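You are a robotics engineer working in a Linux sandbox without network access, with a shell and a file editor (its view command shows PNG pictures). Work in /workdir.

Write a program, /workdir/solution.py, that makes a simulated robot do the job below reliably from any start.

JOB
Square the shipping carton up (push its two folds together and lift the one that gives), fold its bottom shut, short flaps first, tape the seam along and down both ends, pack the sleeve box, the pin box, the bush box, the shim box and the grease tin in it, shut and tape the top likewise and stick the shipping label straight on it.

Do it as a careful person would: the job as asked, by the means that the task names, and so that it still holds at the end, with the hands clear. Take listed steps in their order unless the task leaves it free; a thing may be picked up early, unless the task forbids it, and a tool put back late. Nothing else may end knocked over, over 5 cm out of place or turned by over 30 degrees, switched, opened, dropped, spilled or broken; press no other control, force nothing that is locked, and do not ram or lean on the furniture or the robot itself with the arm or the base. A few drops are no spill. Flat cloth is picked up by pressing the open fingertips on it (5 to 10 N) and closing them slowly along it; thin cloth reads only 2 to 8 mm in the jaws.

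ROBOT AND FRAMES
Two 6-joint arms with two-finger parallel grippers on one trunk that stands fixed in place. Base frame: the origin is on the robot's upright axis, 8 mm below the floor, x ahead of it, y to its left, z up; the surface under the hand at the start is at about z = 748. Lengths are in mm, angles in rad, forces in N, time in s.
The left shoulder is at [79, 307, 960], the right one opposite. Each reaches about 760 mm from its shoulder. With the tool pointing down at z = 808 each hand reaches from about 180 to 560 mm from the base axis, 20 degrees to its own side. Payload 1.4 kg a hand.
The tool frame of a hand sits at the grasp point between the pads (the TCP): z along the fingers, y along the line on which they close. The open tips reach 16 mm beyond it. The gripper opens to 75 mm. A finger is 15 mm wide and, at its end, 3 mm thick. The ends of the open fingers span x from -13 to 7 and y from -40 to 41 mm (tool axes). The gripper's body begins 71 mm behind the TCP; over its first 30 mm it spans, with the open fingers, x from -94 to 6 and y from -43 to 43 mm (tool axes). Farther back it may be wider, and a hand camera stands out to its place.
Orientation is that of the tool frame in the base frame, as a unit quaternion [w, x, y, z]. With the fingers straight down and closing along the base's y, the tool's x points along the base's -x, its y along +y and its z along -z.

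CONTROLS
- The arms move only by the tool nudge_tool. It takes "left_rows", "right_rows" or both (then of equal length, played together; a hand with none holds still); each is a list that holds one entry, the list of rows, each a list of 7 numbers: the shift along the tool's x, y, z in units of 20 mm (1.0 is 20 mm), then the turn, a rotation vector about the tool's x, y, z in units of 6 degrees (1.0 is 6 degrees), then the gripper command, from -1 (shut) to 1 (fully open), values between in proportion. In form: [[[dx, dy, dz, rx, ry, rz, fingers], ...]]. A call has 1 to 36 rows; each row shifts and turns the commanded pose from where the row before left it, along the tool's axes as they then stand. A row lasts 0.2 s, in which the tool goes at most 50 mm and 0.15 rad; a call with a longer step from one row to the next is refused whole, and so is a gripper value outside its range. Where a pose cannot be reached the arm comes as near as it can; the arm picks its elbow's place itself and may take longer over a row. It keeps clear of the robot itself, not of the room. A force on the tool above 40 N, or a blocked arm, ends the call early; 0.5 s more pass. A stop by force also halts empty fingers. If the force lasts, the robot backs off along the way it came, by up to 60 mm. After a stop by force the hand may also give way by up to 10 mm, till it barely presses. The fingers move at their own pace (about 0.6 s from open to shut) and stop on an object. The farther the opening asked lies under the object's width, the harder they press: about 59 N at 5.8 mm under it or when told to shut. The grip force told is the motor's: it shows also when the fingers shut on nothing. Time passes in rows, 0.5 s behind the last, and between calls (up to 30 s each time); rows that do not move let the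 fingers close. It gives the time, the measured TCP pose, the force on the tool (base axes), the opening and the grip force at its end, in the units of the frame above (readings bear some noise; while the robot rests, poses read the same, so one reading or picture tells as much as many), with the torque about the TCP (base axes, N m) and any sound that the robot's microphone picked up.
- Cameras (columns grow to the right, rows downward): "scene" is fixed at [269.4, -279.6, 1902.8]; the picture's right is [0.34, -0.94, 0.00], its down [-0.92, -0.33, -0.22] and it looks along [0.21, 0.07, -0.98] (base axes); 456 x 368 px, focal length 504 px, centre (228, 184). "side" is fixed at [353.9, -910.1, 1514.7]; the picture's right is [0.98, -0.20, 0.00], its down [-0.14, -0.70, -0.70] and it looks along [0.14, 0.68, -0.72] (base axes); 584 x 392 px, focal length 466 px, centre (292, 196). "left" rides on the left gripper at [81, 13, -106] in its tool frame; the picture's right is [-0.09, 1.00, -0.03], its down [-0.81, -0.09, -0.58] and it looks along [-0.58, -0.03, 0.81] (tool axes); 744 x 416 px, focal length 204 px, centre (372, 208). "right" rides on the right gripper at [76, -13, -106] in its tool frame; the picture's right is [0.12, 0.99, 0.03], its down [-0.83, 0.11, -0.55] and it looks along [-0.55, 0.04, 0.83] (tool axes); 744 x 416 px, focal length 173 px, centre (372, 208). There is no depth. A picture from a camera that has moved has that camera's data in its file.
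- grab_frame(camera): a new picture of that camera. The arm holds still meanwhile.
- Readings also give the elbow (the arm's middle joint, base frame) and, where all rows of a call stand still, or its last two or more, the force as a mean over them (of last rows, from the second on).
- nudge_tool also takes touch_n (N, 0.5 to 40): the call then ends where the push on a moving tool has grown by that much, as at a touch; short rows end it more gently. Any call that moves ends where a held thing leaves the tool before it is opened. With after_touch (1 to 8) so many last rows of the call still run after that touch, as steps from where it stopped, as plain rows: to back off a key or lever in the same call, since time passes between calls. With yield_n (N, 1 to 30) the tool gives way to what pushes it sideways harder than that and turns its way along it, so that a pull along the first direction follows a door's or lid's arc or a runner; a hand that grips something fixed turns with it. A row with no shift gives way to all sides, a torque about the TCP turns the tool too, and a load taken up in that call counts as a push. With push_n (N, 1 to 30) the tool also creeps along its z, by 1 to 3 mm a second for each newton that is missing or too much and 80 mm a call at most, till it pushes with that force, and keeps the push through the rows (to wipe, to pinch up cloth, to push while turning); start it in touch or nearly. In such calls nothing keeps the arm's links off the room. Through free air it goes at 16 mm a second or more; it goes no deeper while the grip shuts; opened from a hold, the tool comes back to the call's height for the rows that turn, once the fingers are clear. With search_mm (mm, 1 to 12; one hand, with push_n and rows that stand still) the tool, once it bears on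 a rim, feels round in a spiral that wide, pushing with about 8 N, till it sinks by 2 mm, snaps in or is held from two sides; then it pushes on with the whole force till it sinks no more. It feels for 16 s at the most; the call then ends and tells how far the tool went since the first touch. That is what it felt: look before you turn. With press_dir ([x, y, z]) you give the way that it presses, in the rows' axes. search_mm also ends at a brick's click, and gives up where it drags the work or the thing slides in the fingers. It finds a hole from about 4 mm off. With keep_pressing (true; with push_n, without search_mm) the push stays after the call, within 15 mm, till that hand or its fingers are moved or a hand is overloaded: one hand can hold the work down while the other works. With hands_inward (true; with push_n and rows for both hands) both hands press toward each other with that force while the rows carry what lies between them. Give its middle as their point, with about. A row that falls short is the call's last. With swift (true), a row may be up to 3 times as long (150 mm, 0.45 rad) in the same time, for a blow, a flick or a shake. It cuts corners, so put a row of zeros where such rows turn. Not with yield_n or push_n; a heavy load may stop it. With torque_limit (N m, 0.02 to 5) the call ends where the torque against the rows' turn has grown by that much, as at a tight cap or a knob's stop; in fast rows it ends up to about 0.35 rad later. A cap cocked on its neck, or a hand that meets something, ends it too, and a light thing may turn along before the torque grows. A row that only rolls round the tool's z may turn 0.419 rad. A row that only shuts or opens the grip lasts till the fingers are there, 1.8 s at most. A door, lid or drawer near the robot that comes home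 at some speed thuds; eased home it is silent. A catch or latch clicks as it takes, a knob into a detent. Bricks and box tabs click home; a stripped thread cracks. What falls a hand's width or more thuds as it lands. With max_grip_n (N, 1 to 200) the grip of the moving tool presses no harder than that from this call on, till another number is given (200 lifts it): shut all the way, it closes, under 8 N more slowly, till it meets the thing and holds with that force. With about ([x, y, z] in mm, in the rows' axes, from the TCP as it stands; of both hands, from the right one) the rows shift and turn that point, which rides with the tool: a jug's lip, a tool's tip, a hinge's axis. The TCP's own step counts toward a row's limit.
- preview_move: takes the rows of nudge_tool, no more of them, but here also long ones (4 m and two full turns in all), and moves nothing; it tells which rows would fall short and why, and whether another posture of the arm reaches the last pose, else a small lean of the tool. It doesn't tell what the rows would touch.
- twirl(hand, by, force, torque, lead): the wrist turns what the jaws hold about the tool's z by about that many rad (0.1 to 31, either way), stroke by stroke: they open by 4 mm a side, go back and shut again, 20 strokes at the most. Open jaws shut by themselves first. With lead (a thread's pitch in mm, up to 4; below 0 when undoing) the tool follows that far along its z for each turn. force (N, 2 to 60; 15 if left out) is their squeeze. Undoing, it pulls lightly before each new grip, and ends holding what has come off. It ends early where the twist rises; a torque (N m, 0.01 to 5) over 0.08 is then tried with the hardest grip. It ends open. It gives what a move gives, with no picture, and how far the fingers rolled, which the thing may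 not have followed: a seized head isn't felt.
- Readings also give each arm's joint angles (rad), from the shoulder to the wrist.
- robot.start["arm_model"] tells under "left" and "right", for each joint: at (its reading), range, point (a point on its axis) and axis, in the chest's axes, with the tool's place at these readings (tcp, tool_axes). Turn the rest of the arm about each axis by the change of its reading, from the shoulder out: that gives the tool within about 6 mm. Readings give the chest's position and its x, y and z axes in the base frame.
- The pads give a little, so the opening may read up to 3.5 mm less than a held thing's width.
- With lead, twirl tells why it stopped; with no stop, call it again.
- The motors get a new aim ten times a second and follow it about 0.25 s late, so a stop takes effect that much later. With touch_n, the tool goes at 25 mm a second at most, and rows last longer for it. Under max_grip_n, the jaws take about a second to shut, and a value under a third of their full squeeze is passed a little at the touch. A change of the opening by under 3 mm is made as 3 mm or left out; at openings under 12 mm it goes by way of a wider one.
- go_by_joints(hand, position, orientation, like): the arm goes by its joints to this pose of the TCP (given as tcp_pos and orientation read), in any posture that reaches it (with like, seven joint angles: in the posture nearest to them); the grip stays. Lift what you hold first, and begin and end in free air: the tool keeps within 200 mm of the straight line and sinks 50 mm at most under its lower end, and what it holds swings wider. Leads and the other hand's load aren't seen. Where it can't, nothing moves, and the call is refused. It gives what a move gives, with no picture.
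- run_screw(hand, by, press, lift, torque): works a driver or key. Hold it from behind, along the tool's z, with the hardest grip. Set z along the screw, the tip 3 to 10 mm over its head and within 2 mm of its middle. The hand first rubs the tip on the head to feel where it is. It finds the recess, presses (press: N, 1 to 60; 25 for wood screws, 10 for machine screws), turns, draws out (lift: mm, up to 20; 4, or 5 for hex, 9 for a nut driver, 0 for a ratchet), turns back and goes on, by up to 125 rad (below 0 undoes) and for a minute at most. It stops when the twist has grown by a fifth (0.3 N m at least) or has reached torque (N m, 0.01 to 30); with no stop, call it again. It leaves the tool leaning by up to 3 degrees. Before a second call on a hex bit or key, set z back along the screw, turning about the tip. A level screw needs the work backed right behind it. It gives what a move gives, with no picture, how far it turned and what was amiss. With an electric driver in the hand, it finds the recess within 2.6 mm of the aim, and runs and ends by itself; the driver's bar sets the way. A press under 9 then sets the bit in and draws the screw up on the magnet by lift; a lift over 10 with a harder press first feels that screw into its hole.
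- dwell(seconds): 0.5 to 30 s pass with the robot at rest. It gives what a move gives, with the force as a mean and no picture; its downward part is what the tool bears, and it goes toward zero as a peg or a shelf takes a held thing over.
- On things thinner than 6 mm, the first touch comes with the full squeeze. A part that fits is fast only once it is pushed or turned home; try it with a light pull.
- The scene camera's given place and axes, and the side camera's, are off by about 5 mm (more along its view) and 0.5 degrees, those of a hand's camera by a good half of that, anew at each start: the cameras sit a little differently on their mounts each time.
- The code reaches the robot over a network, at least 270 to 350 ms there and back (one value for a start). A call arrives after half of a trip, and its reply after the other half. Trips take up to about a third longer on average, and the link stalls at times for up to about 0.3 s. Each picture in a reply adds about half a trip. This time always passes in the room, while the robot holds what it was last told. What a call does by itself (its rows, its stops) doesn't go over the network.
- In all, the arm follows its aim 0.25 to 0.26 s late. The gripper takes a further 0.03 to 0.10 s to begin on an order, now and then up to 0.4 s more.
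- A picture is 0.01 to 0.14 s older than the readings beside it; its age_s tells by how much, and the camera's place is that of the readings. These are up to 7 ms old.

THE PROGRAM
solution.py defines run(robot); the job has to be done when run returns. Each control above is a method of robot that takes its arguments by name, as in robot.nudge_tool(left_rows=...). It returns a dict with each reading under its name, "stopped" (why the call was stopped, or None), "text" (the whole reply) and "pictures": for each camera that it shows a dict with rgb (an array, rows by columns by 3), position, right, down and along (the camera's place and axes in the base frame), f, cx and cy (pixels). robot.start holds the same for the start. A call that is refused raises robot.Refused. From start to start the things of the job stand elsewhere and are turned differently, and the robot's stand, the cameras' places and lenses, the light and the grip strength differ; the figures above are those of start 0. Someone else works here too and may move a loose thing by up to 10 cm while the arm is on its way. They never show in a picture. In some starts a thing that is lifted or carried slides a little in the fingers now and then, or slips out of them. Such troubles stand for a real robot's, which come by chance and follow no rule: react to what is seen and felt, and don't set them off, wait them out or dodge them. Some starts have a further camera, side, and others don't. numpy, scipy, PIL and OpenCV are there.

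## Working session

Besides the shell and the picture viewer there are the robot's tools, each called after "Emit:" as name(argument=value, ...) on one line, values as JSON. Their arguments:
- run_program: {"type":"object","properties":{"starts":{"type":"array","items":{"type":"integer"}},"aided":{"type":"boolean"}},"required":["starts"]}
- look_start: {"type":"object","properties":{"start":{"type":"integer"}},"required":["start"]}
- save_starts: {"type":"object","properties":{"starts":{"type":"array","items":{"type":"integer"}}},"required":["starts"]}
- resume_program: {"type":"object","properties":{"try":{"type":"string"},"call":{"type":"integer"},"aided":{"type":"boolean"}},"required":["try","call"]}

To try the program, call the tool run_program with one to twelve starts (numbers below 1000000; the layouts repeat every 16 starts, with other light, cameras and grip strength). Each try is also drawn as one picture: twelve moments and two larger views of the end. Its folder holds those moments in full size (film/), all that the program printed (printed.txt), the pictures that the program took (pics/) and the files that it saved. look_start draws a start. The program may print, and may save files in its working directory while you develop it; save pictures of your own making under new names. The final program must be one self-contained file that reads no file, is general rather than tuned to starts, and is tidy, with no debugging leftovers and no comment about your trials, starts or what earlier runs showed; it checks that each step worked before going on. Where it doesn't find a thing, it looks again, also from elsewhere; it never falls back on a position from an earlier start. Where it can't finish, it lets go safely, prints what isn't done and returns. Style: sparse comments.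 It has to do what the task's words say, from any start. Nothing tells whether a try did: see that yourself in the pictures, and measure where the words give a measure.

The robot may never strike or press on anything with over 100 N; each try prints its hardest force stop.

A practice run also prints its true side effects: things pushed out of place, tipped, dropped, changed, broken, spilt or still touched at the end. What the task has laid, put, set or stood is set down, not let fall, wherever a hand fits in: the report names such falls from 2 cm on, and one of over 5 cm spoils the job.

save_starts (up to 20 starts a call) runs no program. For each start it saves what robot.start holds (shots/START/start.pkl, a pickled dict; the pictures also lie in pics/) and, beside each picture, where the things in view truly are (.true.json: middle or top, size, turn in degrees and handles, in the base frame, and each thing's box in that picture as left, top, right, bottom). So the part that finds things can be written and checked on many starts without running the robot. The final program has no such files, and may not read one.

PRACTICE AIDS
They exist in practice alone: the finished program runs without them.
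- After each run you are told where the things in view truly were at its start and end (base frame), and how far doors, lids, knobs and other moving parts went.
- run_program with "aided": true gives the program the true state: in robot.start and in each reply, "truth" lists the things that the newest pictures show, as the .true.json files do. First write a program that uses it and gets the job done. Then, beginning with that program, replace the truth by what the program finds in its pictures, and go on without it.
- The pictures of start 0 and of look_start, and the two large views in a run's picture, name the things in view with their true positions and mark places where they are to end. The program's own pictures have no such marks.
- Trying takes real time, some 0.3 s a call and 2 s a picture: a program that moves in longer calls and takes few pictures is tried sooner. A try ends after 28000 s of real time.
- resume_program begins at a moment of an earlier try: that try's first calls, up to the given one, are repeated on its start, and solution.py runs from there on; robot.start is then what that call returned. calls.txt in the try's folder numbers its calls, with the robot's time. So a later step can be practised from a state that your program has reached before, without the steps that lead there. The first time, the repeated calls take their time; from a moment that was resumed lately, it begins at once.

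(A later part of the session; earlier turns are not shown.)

View /workdir/v/m.png

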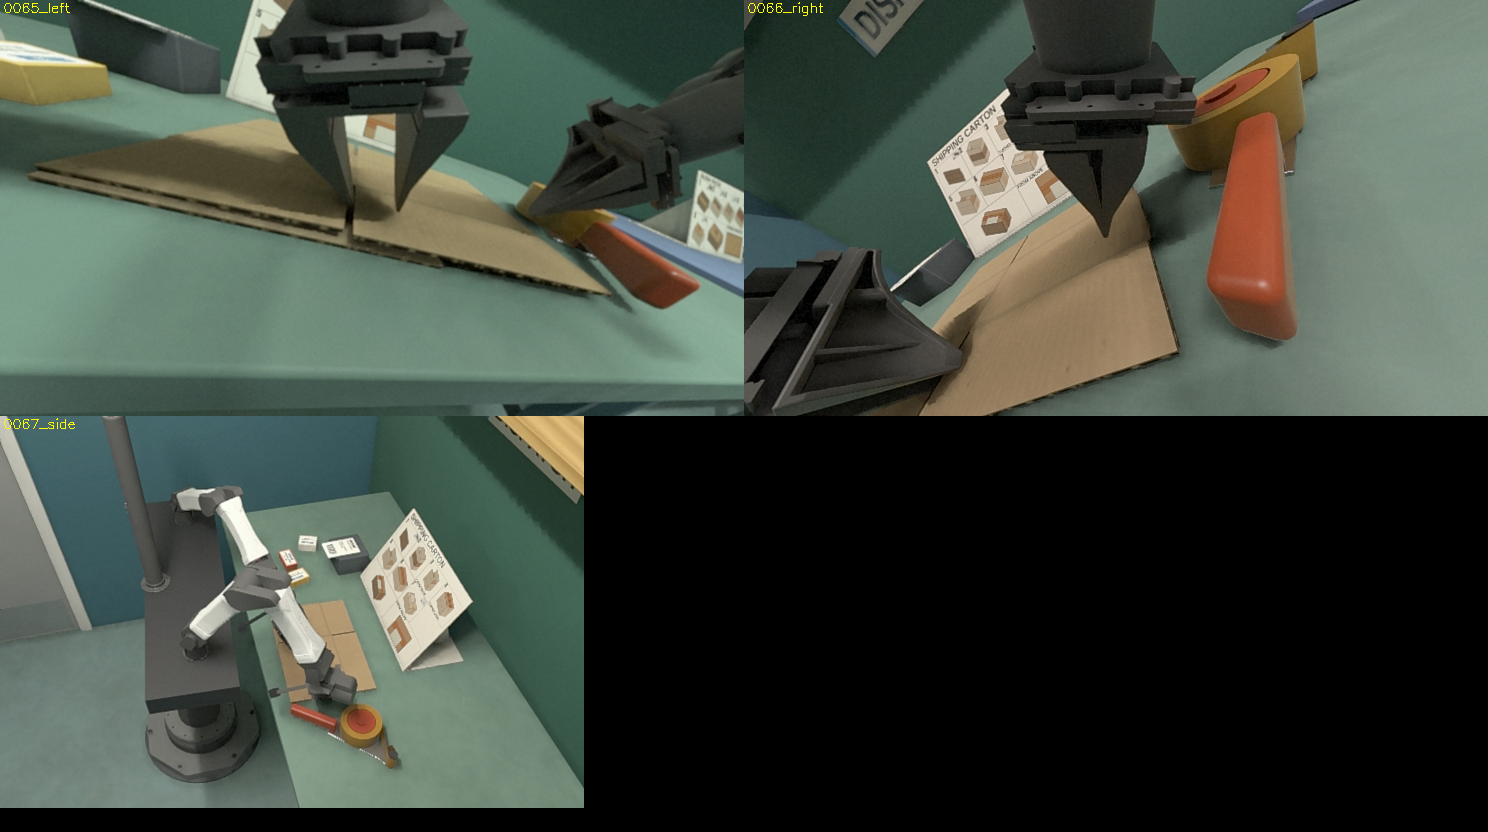

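```bash
cd /workdir && ls && wc -l src/*.py exp/*.py
```

```text
__pycache__
build.py
dry.py
exp
lg
mont.py
pics
runs
shots
solution.py
src
start0
tools
v
  109 src/base.py
   86 src/dbg.py
  164 src/motion.py
  129 src/plan.py
  234 src/vision.py
   31 exp/cal.py
   44 exp/common.py
   15 exp/e1.py
   29 exp/e2.py
   23 exp/e3.py
   19 exp/e4.py
   18 exp/e5.py
   21 exp/fric.py
   18 exp/hand.py
   35 exp/lash.py
   24 exp/look1.py
   34 exp/look2.py
   25 exp/sq1.py
   29 exp/sq2.py
   40 exp/sq3.py
 1127 total
```

```bash
cd /workdir && cat src/base.py src/motion.py
```

```text
import math

import cv2
import numpy as np
from scipy import ndimage
from scipy.optimize import least_squares
from scipy.spatial.distance import cdist
from scipy.spatial.transform import Rotation

DEG = math.pi / 180
EX, EY, EZ = np.eye(3)
SIGN = {"left": -1, "right": 1}
LIMITS = np.array([[-2.583, 3.019], [-1.535, 2.059], [0.035, 3.054],
                   [-1.535, 1.535], [0.035, 3.106], [-2.059, 2.059]])
UPPER, FORE, FORE_BEND, WRIST = 264.0, 252.24, 0.2401, 74.0
HAND = np.array([44.0, 0.0, 166.3])
STIFFNESS = np.array([80.0, 80.0, 80.0, 10.0, 10.0, 10.0])
WRIST_DELAY = np.array([0, 0, 0, 0.6, 0.6, 0.6])
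GEAR_GIVE = np.array([0.0008, 0.0012, 0.0006, 0.007, 0.009, 0.008])


class Failure(Exception):
    pass


def vec(*values):
    return np.array(values, float)


def unit(v):
    return np.asarray(v, float) / np.linalg.norm(v)


def wrap(angle, period=2 * math.pi):
    return (angle + period / 2) % period - period / 2


def turn(rotvec):
    return cv2.Rodrigues(np.asarray(rotvec, float))[0]


def turn_of(R):
    return Rotation.from_matrix(R).as_rotvec()


def frame(z, x):
    z = unit(z)
    x = unit(x - (x @ z) * z)
    return np.column_stack([x, np.cross(z, x), z])


def arm_points(side, q):
    s = SIGN[side]
    radial = vec(math.cos(q[0]), s * math.sin(q[0]), 0)
    points = [vec(60, -300 * s, 960) + 20 * radial]
    for length, a in ((UPPER, q[1]), (FORE, q[1] + q[2] - FORE_BEND), (WRIST, q[1] + q[2] + q[3])):
        points.append(points[-1] + length * (math.sin(a) * radial + math.cos(a) * EZ))
    return points


def forward(side, q):
    s = SIGN[side]
    R = (turn(s * q[0] * EZ) @ turn((q[1] + q[2] + q[3]) * EY)
         @ turn(s * (q[4] - math.pi / 2) * EX) @ turn(s * q[5] * EZ))
    return arm_points(side, q)[-1] + R @ HAND, R


def inverse(side, p, R):
    s = SIGN[side]
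    w = p - R @ HAND - (60, -300 * s, 960)
    heading = math.atan2(w[1], w[0])
    c, n = math.cos(heading), math.sin(heading)
    M = np.array([[c, n, 0], [-n, c, 0], [0, 0, 1]]) @ R
    pitch = math.atan2(M[0, 2], M[2, 2]) % (2 * math.pi)
    lean = -math.asin(max(-1, min(1, M[1, 2])))
    roll = math.atan2(M[1, 0], M[1, 1])
    r = math.hypot(w[0], w[1]) - 20 - WRIST * math.sin(pitch)
    h = w[2] - WRIST * math.cos(pitch)
    cosine = (r * r + h * h - UPPER ** 2 - FORE ** 2) / (2 * UPPER * FORE)
    bend = math.acos(max(-1, cosine)) if cosine < 1 else 3 * (1 - cosine)
    shoulder = math.atan2(r, h) - math.atan2(FORE * math.sin(bend), UPPER + FORE * math.cos(bend))
    elbow = bend + FORE_BEND
    return vec(s * heading, shoulder, elbow, pitch - shoulder - elbow, math.pi / 2 + s * lean, s * roll)


def margin(q):
    """How far (rad) the joints stay from their ends and from the stretched arm."""
    return min((q - LIMITS[:, 0]).min(), (LIMITS[:, 1] - q).min(), q[2] - FORE_BEND - 0.25)


def jacobian(side, q):
    """Shift (mm) and turn of the tool for each joint's turn."""
    s = SIGN[side]
    p, R = forward(side, q)
    shoulder, elbow, wrist, hand = arm_points(side, q)
    across = vec(-s * math.sin(q[0]), math.cos(q[0]), 0)
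    axes = np.array([s * EZ, across, across, across, s * np.cross(across, hand - wrist) / WRIST, s * R[:, 2]])
    origins = np.array([(60, -300 * s, 960), shoulder, elbow, wrist, hand, hand])
    return np.vstack([np.cross(axes, p - origins).T, axes.T])


def gravity(side, q):
    """Torque (N m) of the arm's own weight at each joint."""
    shoulder, elbow, wrist, hand = arm_points(side, q)
    p, R = forward(side, q)
    arms = np.array([(shoulder + elbow) / 2, (elbow + wrist) / 2, hand, p + R @ vec(-35, 0, -95)]) - p
    wrenches = np.c_[np.zeros((4, 2)), -np.ones(4), -arms[:, 1], arms[:, 0], np.zeros(4)]
    carried = np.arange(6) < vec(2, 3, 4, 6)[:, None]
    return vec(12.2, 8.3, 7.5, 6.9) @ (wrenches @ jacobian(side, q) * carried) / 1000
class Arm:
    """One arm's wanted pose, and the command that gets the soft joints there against friction and load."""

    def __init__(self, side, rig, reply):
        self.side, self.rig = side, rig
        self.read(reply)
        self.opening = self.gap
        self.burden, self.carried = (0.0, np.zeros(3)), np.zeros((0, 4))
        self.relax()

    @property
    def aim(self):
        return self.rig.tool(self.side, self.wanted)

    @property
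    def p(self):
        return self.rig.tool(self.side, self.joints)[0]

    @property
    def R(self):
        return self.rig.tool(self.side, self.joints)[1]

    def read(self, reply):
        self.joints = np.delete(vec(*reply[self.side + "_joint angles"]), 2)
        self.gap = reply[self.side + "_finger_gap"]
        self.force = vec(*reply.get(self.side + "_mean force", reply[self.side + "_ft_force"]))

    def relax(self):
        self.push = np.zeros(3)
        self.wanted = self.command = self.joints
        self.lead = np.zeros(6)

    def friction(self):
        load = np.abs(gravity(self.side, self.wanted))
        return (vec(5, 4, 4, 7, 7, 9) + vec(0, 1.9, 1.7, 5, 22, 0) * load) / 1000

    def step(self, p, R, opening, push):
        q = self.rig.posture(self.side, p, R)
        band = np.maximum(self.friction(), np.abs(self.lead) - 0.3 * np.abs(q - self.wanted))
        self.lead = np.clip(self.lead + 5 * (q - self.wanted), -band, band)
        ahead = WRIST_DELAY * (q - self.wanted)
        self.wanted, self.opening, self.push = q, opening, push
        weight, centre = self.burden
        wrench = np.r_[push + weight * EZ, np.cross(R @ centre, weight * EZ)]
        return np.r_[q + ahead + self.lead + wrench @ jacobian(self.side, q) / 1000 * (1 / STIFFNESS + GEAR_GIVE), opening]

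    def correct(self):
        miss = self.wanted - self.joints
        lead = np.where(miss * self.lead > 0, self.lead + miss, 0.7 * np.sign(miss) * self.friction())
        lead = np.sign(miss) * np.clip(np.abs(lead), 0.7 * self.friction(), 3 * self.friction() + 0.01)
        self.lead = np.where(np.abs(miss) > vec(2, 2, 2, 4, 4, 10) / 1000, lead, self.lead)

    def row(self, order):
        (p, R), (p2, R2) = forward(self.side, self.command), forward(self.side, order)
        return [*(R.T @ (p2 - p) / 20).tolist(), *(turn_of(R.T @ R2) / (6 * DEG)).tolist(),
                float(np.clip(order[6] / 37.5 - 1, -1, 1))]


class Body:
    def __init__(self, robot):
        self.robot, self.last = robot, robot.start
        self.rig = Rig(robot.start)
        self.arms = {side: Arm(side, self.rig, robot.start) for side in SIGN}
        self.left, self.right = self.arms["left"], self.arms["right"]

    def view(self, camera):
        return View(self.rig, camera, self.robot.grab_frame(camera=camera)["pictures"][camera])

    def play(self, tracks, **options):
        """Plays equally long lists of (position, rotation, opening, push); gives the reason of a stop."""
        arms = [self.arms[side] for side in tracks]
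        rows = []
        for steps in zip(*tracks.values()):
            orders = [arm.step(*step) for arm, step in zip(arms, steps)]
            whole = np.array([arm.row(order) for arm, order in zip(arms, orders)])
            size = np.linalg.norm(whole[:, :6].reshape(-1, 2, 3), axis=2) / (2.35, 1.35)
            for remaining in range(1 + int(size.max()), 0, -1):
                rows.append([])
                for arm, order in zip(arms, orders):
                    part = np.r_[arm.command + (order[:6] - arm.command) / remaining, order[6]]
                    rows[-1].append(arm.row(part))
                    arm.command = part[:6]
        for first in range(0, len(rows), 36):
            batch = zip(*rows[first:first + 36])
            self.last = self.robot.nudge_tool(**{side + "_rows": [list(own)] for side, own in zip(tracks, batch)},
                                              **options)
            for arm in self.arms.values():
                arm.read(self.last)
            if self.last["stopped"] or "out of reach" in self.last["text"]:
                stop = self.last["stopped"] or "out of reach"
                for arm in arms:
                    arm.relax()
                    if stop == "out of reach":
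                        self.anchor(arm)
                return stop
        return None

    def anchor(self, arm):
        """Makes the command known again after a call that fell short."""
        p, R = forward(arm.side, arm.command)
        try:
            self.last = self.robot.go_by_joints(hand=arm.side, position=p.tolist(), like=np.insert(arm.command, 2, 0).tolist(),
                                                orientation=np.roll(Rotation.from_matrix(R).as_quat(), 1).tolist())
        except self.robot.Refused:
            return
        arm.read(self.last)

    def move(self, speed=150, spin=0.6, rest=0, **request):
        """Goes straight through the waypoints given as left= and right=; see at()."""
        paths = {side: request.pop(side) for side in SIGN if side in request}
        paths = {side: [path] if isinstance(path, tuple) else path for side, path in paths.items()}
        tracks = {side: [] for side in paths}
        here = {side: (*self.arms[side].aim, self.arms[side].opening, self.arms[side].push) for side in paths}
        for k in range(max(map(len, paths.values()))):
            goal = {side: [old if new is None else new for old, new in zip(here[side], at(*path[min(k, len(path) - 1)]))]
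                    for side, path in paths.items()}
            twist = {side: turn_of(here[side][1].T @ goal[side][1]) for side in paths}
            seconds = max(max(np.linalg.norm(goal[s][0] - here[s][0]) / speed, np.linalg.norm(twist[s]) / spin,
                              np.linalg.norm(goal[s][3] - here[s][3]) / 20) for s in paths)
            count = max(1, math.ceil(seconds / 0.2 - 1e-6))
            for side in paths:
                (p, R, _, push), (p2, _, opening, push2) = here[side], goal[side]
                tracks[side] += [(p + t * (p2 - p), R @ turn(t * twist[side]), opening, push + t * (push2 - push))
                                 for t in np.arange(1, count + 1) / count]
            here = goal
        return self.play({side: track + track[-1:] * rest for side, track in tracks.items()}, **request)

    def go(self, arm, *path, **options):
        return self.move(**{arm.side: list(path)}, **options)

    def grip(self, arm, opening, **options):
        return self.go(arm, at(opening=opening), **options)

    def settle(self, *arms, within=1.5, tries=4):
        for _ in range(tries):
            arms = [arm for arm in arms if np.linalg.norm(arm.p - arm.aim[0]) > within]
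            if not arms:
                break
            for arm in arms:
                arm.correct()
            self.move(rest=1, **{arm.side: at() for arm in arms})

    def swing(self, **paths):
        """Goes through free air by these waypoints, with evenly turning joints."""
        tracks = {}
        for side, path in paths.items():
            q, opening, track = self.arms[side].wanted, self.arms[side].opening, []
            for point in [path] if isinstance(path, tuple) else path:
                p, R, new, _ = at(*point)
                opening = opening if new is None else new
                change = self.rig.posture(side, p, R) - q
                twists = np.array([jacobian(side, q + t * change) @ change for t in (0, 0.5, 1)])
                count = 1 + int((np.linalg.norm(twists.reshape(3, 2, 3), axis=2) / (44, 0.13)).max())
                track += [(*self.rig.tool(side, q + t * change), opening, np.zeros(3))
                          for t in np.arange(1, count + 1) / count]
                q = q + change
            tracks[side] = track
        count = max(map(len, tracks.values())) + 2
        return self.play({side: track + track[-1:] * (count - len(track)) for side, track in tracks.items()})


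def at(p=None, R=None, opening=None, push=None):
    """A waypoint: pose, opening (mm) and the force (N) to exert there. What is left out stays as it is."""
    return p, R, opening, push
```

```bash
cd /workdir && cat src/vision.py src/plan.py
```

```text
SLACK = [0.8] * 3 + [0.004] * 3
CORNERS = np.array([[i, j, k] for i in (0, 1) for j in (0, 1) for k in (0, 1)], float)


def block(origin, a, b, c):
    return origin + CORNERS @ np.array([a, b, c])


def camera_pose(picture):
    U, _, V = np.linalg.svd(np.array([picture["right"], picture["down"], picture["along"]]).T)
    return vec(*picture["position"]), U @ V


class Rig:
    """Estimates of the joints' offsets, the seats of the cameras and arms, and the table's height."""

    PART = {"left": slice(0, 17), "right": slice(17, 34), "scene": slice(34, 40)}

    def __init__(self, start):
        self.mount = {}
        for side in SIGN:
            p, R = forward(side, np.delete(start[side + "_joint angles"], 2))
            eye, axes = camera_pose(start["pictures"][side])
            self.mount[side] = R.T @ (eye - p), R.T @ axes
        arm = [0.02, 0.03, 0.04, 0.06, 0.03, 0.035, 3, 3, 4, 0.005, 0.005, 0.005, 4, 3, 3, 0.005, 0.006]
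        trunk = np.zeros((5, 41))
        trunk[:, 12:17] = trunk[:, 29:34] = np.diag([12, 5, 5, 0.01, 0.025])
        self.state = np.r_[np.zeros(40), 740.0]
        self.weight = np.linalg.inv(np.diag(vec(*arm, *arm, 5, 5, 10, 0.009, 0.009, 0.009, 8) ** 2) + trunk.T @ trunk)

    @property
    def table(self):
        return self.state[-1]

    def tool(self, side, q, state=None, weight=None):
        """Where the tool truly is at these joint readings."""
        x = (self.state if state is None else state)[self.PART[side]]
        p, R = forward(side, q + x[:6] + GEAR_GIVE * (gravity(side, q) if weight is None else weight))
        lean, foot = turn([x[15], x[16], 0]), vec(60, 0, 900)
        return foot + x[12:15] + lean @ (p - foot), lean @ R

    def posture(self, side, p, R, exact=True):
        """The joint readings at which the tool truly has this pose."""
        x = self.state[self.PART[side]]
        lean, foot = turn([x[15], x[16], 0]), vec(60, 0, 900)
        q = inverse(side, foot + lean.T @ (p - foot - x[12:15]), lean.T @ R) - x[:6]
        return q - GEAR_GIVE * gravity(side, q) if exact else q

    def eye(self, view, state):
        x = state[self.PART[view.name]]
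        if view.name == "scene":
            return view.given[0] + x[:3], turn(x[3:]) @ view.given[1]
        p, R = self.tool(view.name, view.joints, state, view.weight)
        seat, axes = self.mount[view.name]
        return p + R @ (seat + x[6:9]), R @ turn(x[9:12]) @ axes


class View:
    def __init__(self, rig, name, picture):
        self.name = name
        self.given = camera_pose(picture)
        self.f, self.centre = picture["f"], vec(picture["cx"] - 0.5, picture["cy"] - 0.5)
        self.rgb = cv2.GaussianBlur(np.asarray(picture["rgb"], np.float32), (0, 0), 0.7)
        if name in SIGN:
            seat, axes = rig.mount[name]
            R = self.given[1] @ axes.T
            self.joints = inverse(name, self.given[0] - R @ seat, R)
            self.weight = gravity(name, self.joints)
            self.p, self.R = seat, axes
            column, row = self.project(vec(-15, 0, -115)).astype(int)
            row = min(row, len(self.rgb) - 20)
            grey = self.rgb[row - 20:row + 20, column - 25:column + 25].mean((0, 1)) + 1
            self.rgb *= grey.mean() / grey
        self.p, self.R = rig.eye(self, rig.state)

    def project(self, points):
        d = (points - self.p) @ self.R
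        return d[..., :2] / np.maximum(d[..., 2:], 5) * self.f + self.centre

    def ray(self, pixels):
        d = (pixels - self.centre) / self.f
        return d @ self.R.T[:2] + self.R[:, 2]

    def on_level(self, pixels, z):
        d = self.ray(pixels)
        return self.p + d * (z - self.p[2]) / np.minimum(d[..., 2:], -1e-3)

    def shows(self, pixels, border=2):
        return ((pixels >= border) & (pixels < np.array(self.rgb.shape[1::-1]) - 1 - border)).all(-1)

    def sample(self, pixels):
        pixels = pixels.astype(np.float32)
        return cv2.remap(self.rgb, pixels[..., 0], pixels[..., 1], cv2.INTER_LINEAR, borderMode=cv2.BORDER_CONSTANT)


def tint(rgb):
    """Redness and blueness (log ratios to green), and brightness."""
    log = np.log(rgb + 6)
    return log[..., 0] - log[..., 1], log[..., 2] - log[..., 1], rgb.mean(-1)


def is_card(rgb):
    red, blue, light = tint(rgb)
    return (red > 0.08) & (red < 0.42) & (blue < -0.1) & (blue > -0.62) & (light > 22)


def is_room(rgb):
    red, _, light = tint(rgb)
    return (red < -0.07) & (light > 25)


def card_rim(inner, outer):
    return is_card(inner) & is_room(outer)


def outline(view, bodies, spacing=5):
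    """Points on the common outline of convex bodies: two corners, the share between them and the normal."""
    found, hulls, first = [], [], 0
    for body in bodies:
        pixels = view.project(body)
        depth = (body - view.p) @ view.R[:, 2]
        a = cv2.convexHull(pixels.astype(np.float32), returnPoints=False)[:, 0]
        b = np.roll(a, -1)
        length = np.linalg.norm(pixels[b] - pixels[a], axis=1) + 1e-9
        normals = (pixels[b] - pixels[a])[:, ::-1] * (1, -1) / length[:, None]
        hulls.append((normals, (normals * pixels[a]).sum(1)))
        for i, j, count, normal in zip(a, b, np.minimum(length / spacing + 0.5, 40).astype(int), normals):
            if min(depth[i], depth[j]) > 5:
                found += [(first + i, first + j, (k + 0.5) / count, *normal) for k in range(count)]
        first += len(body)
    found = np.array(found).reshape(-1, 5)
    pixels = view.project(between(np.vstack(bodies), found)) + 0.05 * found[:, 3:]
    keep = view.shows(pixels, 3)
    for normals, distances in hulls:
        keep &= (pixels @ normals.T - distances).max(1) > 0
    return found[keep]


def between(corners, marks):
    a, b = corners[..., marks[:, 0].astype(int), :], corners[..., marks[:, 1].astype(int), :]
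    return a + marks[:, 2:3] * (b - a)


def find_edges(view, pixels, normals, reach, rim):
    """How far along each normal the nearest fitting edge lies, and whether there is one."""
    steps = np.arange(-math.ceil(reach) - 3, math.ceil(reach) + 3.1, 0.5)
    colours = view.sample(pixels[:, None] + steps[:, None] * normals[:, None])
    inner, outer = colours[:, :-12], colours[:, 12:]
    slope = ((colours[:, 4:-8] - colours[:, 8:-4]) * (inner - outer)).sum(2)
    slope /= np.linalg.norm(inner - outer, axis=2) + 1
    peak = rim(inner, outer)[:, 1:-1] & (slope[:, 1:-1] >= slope[:, :-2]) & (slope[:, 1:-1] > slope[:, 2:])
    best = (peak * slope[:, 1:-1] / (1 + (steps[7:-7] / reach) ** 2)).argmax(1)
    rows = np.arange(len(pixels))
    before, top, after = (slope[rows, best + k] for k in range(3))
    return steps[best + 7] + 0.25 * (before - after) / np.minimum(before - 2 * top + after, -1e-3), peak[rows, best]


def fit(rig, views, shape, guess, spread, rim, reaches=(16, 10, 6, 4, 2.5, 2.5), learn=False):
    """Fits the parameters of a shape to its outline in the views; gives them, their doubt and the share seen."""
    guess = np.asarray(guess, float)
    size, fixed = len(guess), len(rig.state)
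    start = np.r_[rig.state, guess, np.zeros(6 * len(views))]
    slack = [[0.1] * 3 + [1e-4] * 3 if v.name == "scene" else SLACK for v in views]
    prior = np.diag(np.r_[np.ones(fixed), spread, np.ravel(slack)] ** -2.0)
    prior[:fixed, :fixed] = rig.weight
    x, own = start.copy(), slice(fixed, fixed + size)
    for reach in reaches:
        level = x[fixed - 1] * EZ
        bodies = [body + level for body in shape(x[own])]
        corners = np.vstack(bodies)
        motion = np.array([0 * corners + EZ] + [(np.vstack(shape(x[own] + d)) + level - corners) / 1e-4
                                                for d in 1e-4 * np.eye(size)])
        systems, seen, expected = [], 0, 1
        for k, view in enumerate(views):
            free = fixed + size + 6 * k + np.arange(6)
            part = np.arange(fixed)[rig.PART[view.name]]
            p, R = rig.eye(view, x)
            nudged = [rig.eye(view, x[:fixed] + 1e-5 * (np.arange(fixed) == i)) for i in part]
            twists = np.array([np.r_[p2 - p, (R2 @ R.T)[(2, 0, 1), (1, 2, 0)]] for p2, R2 in nudged]) / 1e-5
            view.p, view.R = p + x[free[:3]], turn(x[free[3:]]) @ R
            marks = outline(view, bodies)
            expected += len(marks)
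            if not len(marks):
                continue
            miss, found = find_edges(view, view.project(between(corners, marks)), marks[:, 3:], reach, rim)
            marks, miss = marks[found], miss[found]
            seen += np.sum(np.abs(miss) < 1.2)
            arm = between(corners, marks) - view.p
            d = arm @ view.R
            pull = np.c_[marks[:, 3:], -(marks[:, 3:] * d[:, :2]).sum(1) / d[:, 2]] * view.f / d[:, 2:] @ view.R.T
            by_eye = -np.c_[pull, np.cross(arm, pull)]
            J = np.c_[by_eye @ twists.T, (between(motion, marks) * pull).sum(2).T, by_eye]
            systems.append((np.r_[part, fixed - 1:fixed + size, free], J, miss))
        step = np.zeros(len(x))
        for scale in (reach, reach / 2, reach / 4, reach / 5):
            H, g = prior.copy(), prior @ (start - x)
            for index, J, miss in systems:
                weight = 1 / (1 + ((miss - J @ step[index]) / scale) ** 2) / max(0.7, reach / 5) ** 2
                H[np.ix_(index, index)] += J.T * weight @ J
                g[index] += J.T @ (weight * miss)
            step = np.linalg.solve(H, g)
        x += step
    doubt = np.linalg.inv(H)
    if learn:
        rig.state, rig.weight = x[:fixed], np.linalg.inv(doubt[:fixed, :fixed])
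    fit.debug = x, systems
    return x[own], np.sqrt(np.diag(doubt)[own]), seen / expected


CARD, LENGTH, WIDTH, FLAP, INSET = 3.7, 220.0, 150.0, 76.4, 3.0
HALF_HEIGHT = (48.1, 44.1, 48.1, 44.1)


def panels(opening, flaps=np.zeros((2, 4))):
    """Walls and flaps, seen from the front wall's outer middle: x along it, y to the top, z to the back wall."""
    side = WIDTH * vec(math.cos(opening), 0, math.sin(opening))
    a, b = vec(-LENGTH / 2, 0, CARD), vec(LENGTH / 2, 0, CARD)
    creases = [a, b, b + side, a + side, a]
    bodies = []
    for k, half in enumerate(HALF_HEIGHT):
        run = creases[k + 1] - creases[k]
        along = unit(run)
        out = vec(along[2], 0, -along[0])
        bodies.append(block(creases[k] - half * EY, run, 2 * half * EY, CARD * out))
        for end, angles in zip((-EY, EY), flaps):
            c, s = math.cos(angles[k]), math.sin(angles[k])
            face = s * end + c * out
            bodies.append(block(creases[k] + INSET * along + half * end + CARD / 2 * (out - face),
                                run - 2 * INSET * along, FLAP * (c * end - s * out), CARD * face))
    return np.array(bodies)


def flat_carton(x):
    return vec(x[0], x[1], 0) + panels(2 * DEG) @ turn(x[2] * EZ).T
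def chain(a, b, count):
    return np.linspace(a, b, count)


FINGER = np.vstack([chain((5.5, 1.5, 14, 1.5), (2, 5.5, -20, 5.5), 7), chain((-1.5, 1.5, 14, 1.5), (-28, 5.5, -20, 5.5), 8),
                    chain((-13, 5, -15, 5), (-22, 9, -40, 9), 3), chain((0, 7, -30, 7), (-8, 16, -58, 16), 3),
                    chain((-36, 7, -30, 7), (-45, 16, -58, 16), 3), [(-28, 16, -58, 16), (-62, 10, -54, 10), (-82, 10, -62, 10)]])
PALM = np.vstack([[(x, y, -81, 14) for x in chain(-85, -4, 5) for y in chain(-34, 34, 4)],
                  chain((-44, 0, -105, 31), (-44, 0, -185, 33), 4), chain((0, 0, -127, 13), (70, 0, -127, 13), 5)])


def hand_balls(opening):
    """The hand as balls (x, y, z, radius) in the tool's axes."""
    finger = FINGER + (0, opening / 2, 0, 0)
    return np.vstack([finger, finger * (1, -1, 1, 1), PALM, [(88, y, -120, 20) for y in (-14, 14)]])


def arm_balls(side, q):
    shoulder, elbow, wrist, hand = arm_points(side, q)
    across = vec(-SIGN[side] * math.sin(q[0]), math.cos(q[0]), 0)
    pitch = q[1] + q[2]
    bow = elbow - 60 * (math.cos(pitch) * np.cross(across, EZ) - math.sin(pitch) * EZ)
    motor = hand - np.cross(across, hand - wrist) * 0.9
    points = np.vstack([chain(shoulder, elbow, 7), chain(bow, wrist, 7), chain(wrist, motor, 3)[1:], (wrist + hand) / 2,
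                        (60, -300 * SIGN[side], 930)])
    return np.c_[points, [48] + [38] * 5 + [46] + [36] * 10 + [45]]


def placed(balls, p, R):
    return np.c_[p + balls[:, :3] @ R.T, balls[:, 3]]


class Room:
    """Blocks that the arms have to keep off."""

    def __init__(self, blocks):
        blocks = np.array(blocks)
        edges = blocks[:, (4, 2, 1)] - blocks[:, :1]
        self.half = np.linalg.norm(edges, axis=2) / 2
        self.axes = edges / self.half[..., None] / 2
        self.middle = (self.axes * blocks.mean(1, keepdims=True)).sum(2)

    def distance(self, balls):
        local = np.abs((balls[:, :3] @ self.axes.reshape(-1, 3).T).reshape(len(balls), -1, 3) - self.middle) - self.half
        outside = np.sqrt((np.maximum(local, 0) ** 2).sum(2)) + np.minimum(local.max(2), 0)
        return (outside.min(1) - balls[:, 3]).min()


def ball_distance(a, b):
    return (cdist(a[:, :3], b[:, :3]) - a[:, 3:] - b[:, 3]).min()


STAND = Room([block(vec(-150, -460, 500), 280 * EX, 920 * EY, 402 * EZ)])


class Planner(Body):
    def balls(self, arm, q, opening=None):
        own = np.vstack([hand_balls(arm.opening if opening is None else opening), arm.carried])
        return placed(own, *self.rig.tool(arm.side, q, weight=0)), arm_balls(arm.side, q)

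    def partner(self, arm):
        return self.left if arm is self.right else self.right

    def judge(self, arm, blocks, opening=None, other=None):
        """A function that tells how far a posture stays from the blocks, the stand and the other arm."""
        room, partner = Room(blocks), self.partner(arm)
        hand2, links2 = self.balls(partner, partner.wanted if other is None else other)
        others = np.vstack([hand2, links2 + (0, 0, 0, 14)])

        def clearance(q):
            hand, links = self.balls(arm, q, opening)
            return min(room.distance(np.vstack([hand, links[7:-1]])), STAND.distance(hand) - 5,
                       STAND.distance(links[7:-1]) - 28,
                       ball_distance(np.vstack([hand, links + (0, 0, 0, 14)]), others))
        return clearance

    def route(self, arm, goal, clearance):
        start, side = arm.wanted, arm.side
        ends = [(forward(side, q)[0], min(clearance(q) - 1.5, 18)) for q in (start, goal)]

        def free(a, b):
            count = 2 + int(np.abs((b - a) * (500, 500, 400, 250, 180, 120)).max() / 14)
            for t in sorted(np.arange(1, count + 1) / count, key=lambda t: (t * 2.618) % 1):
                q = a + t * (b - a)
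                p = forward(side, q)[0]
                if clearance(q) < min(18, *(room + 0.2 * np.linalg.norm(p - end) for end, room in ends)):
                    return False
            return True

        if free(start, goal):
            return [goal]
        chance = np.random.default_rng(0)
        trees = [[(start, None)], [(goal, None)]]
        for attempt in range(600):
            own, far = trees[attempt % 2], trees[1 - attempt % 2]
            node = own[0 if attempt < 8 else chance.integers(len(own))]
            p, R = forward(side, node[0])
            wild = min(1, attempt // 2 / 12)
            lift = EZ * chance.uniform(1 - wild, 1) - R[:, 2] * chance.uniform(0, wild) + chance.normal(0, 0.4 * wild, 3)
            q = inverse(side, p + 90 * lift, R)
            q = q + chance.uniform(0, wild) * (far[0][0] - q) * (chance.random(6) < 0.3)
            q = np.clip(q, LIMITS[:, 0] + (0.08, 0.08, 0.55, 0.08, 0.08, 0.08), LIMITS[:, 1] - 0.08)
            if not free(node[0], q):
                continue
            own.append((q, node))
            for target in sorted(far, key=lambda n: np.abs(n[0] - q).sum())[:2]:
                if free(q, target[0]):
                    halves = []
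                    for link in (own[-1], target):
                        halves.append([])
                        while link:
                            halves[-1].append(link[0])
                            link = link[1]
                    path = halves[attempt % 2][::-1] + halves[1 - attempt % 2]
                    for k in range(len(path) - 2, 0, -1):
                        if free(path[k - 1], path[k + 1]):
                            del path[k]
                    return path[1:]
        raise Failure(f"the {side} arm finds no free way")

    def travel(self, arm, p, R, opening=None, blocks=None):
        """Goes round everything to a pose."""
        goal = self.rig.posture(arm.side, p, R)
        if margin(goal) < -0.02:
            raise Failure(f"the {arm.side} arm does not reach {p.round()}")
        clearance = self.judge(arm, self.obstacles() if blocks is None else blocks, opening)
        stop = self.swing(**{arm.side: [(*self.rig.tool(arm.side, q), opening) for q in self.route(arm, goal, clearance)]})
        if stop:
            raise Failure(f"the {arm.side} arm was stopped on its way")
```

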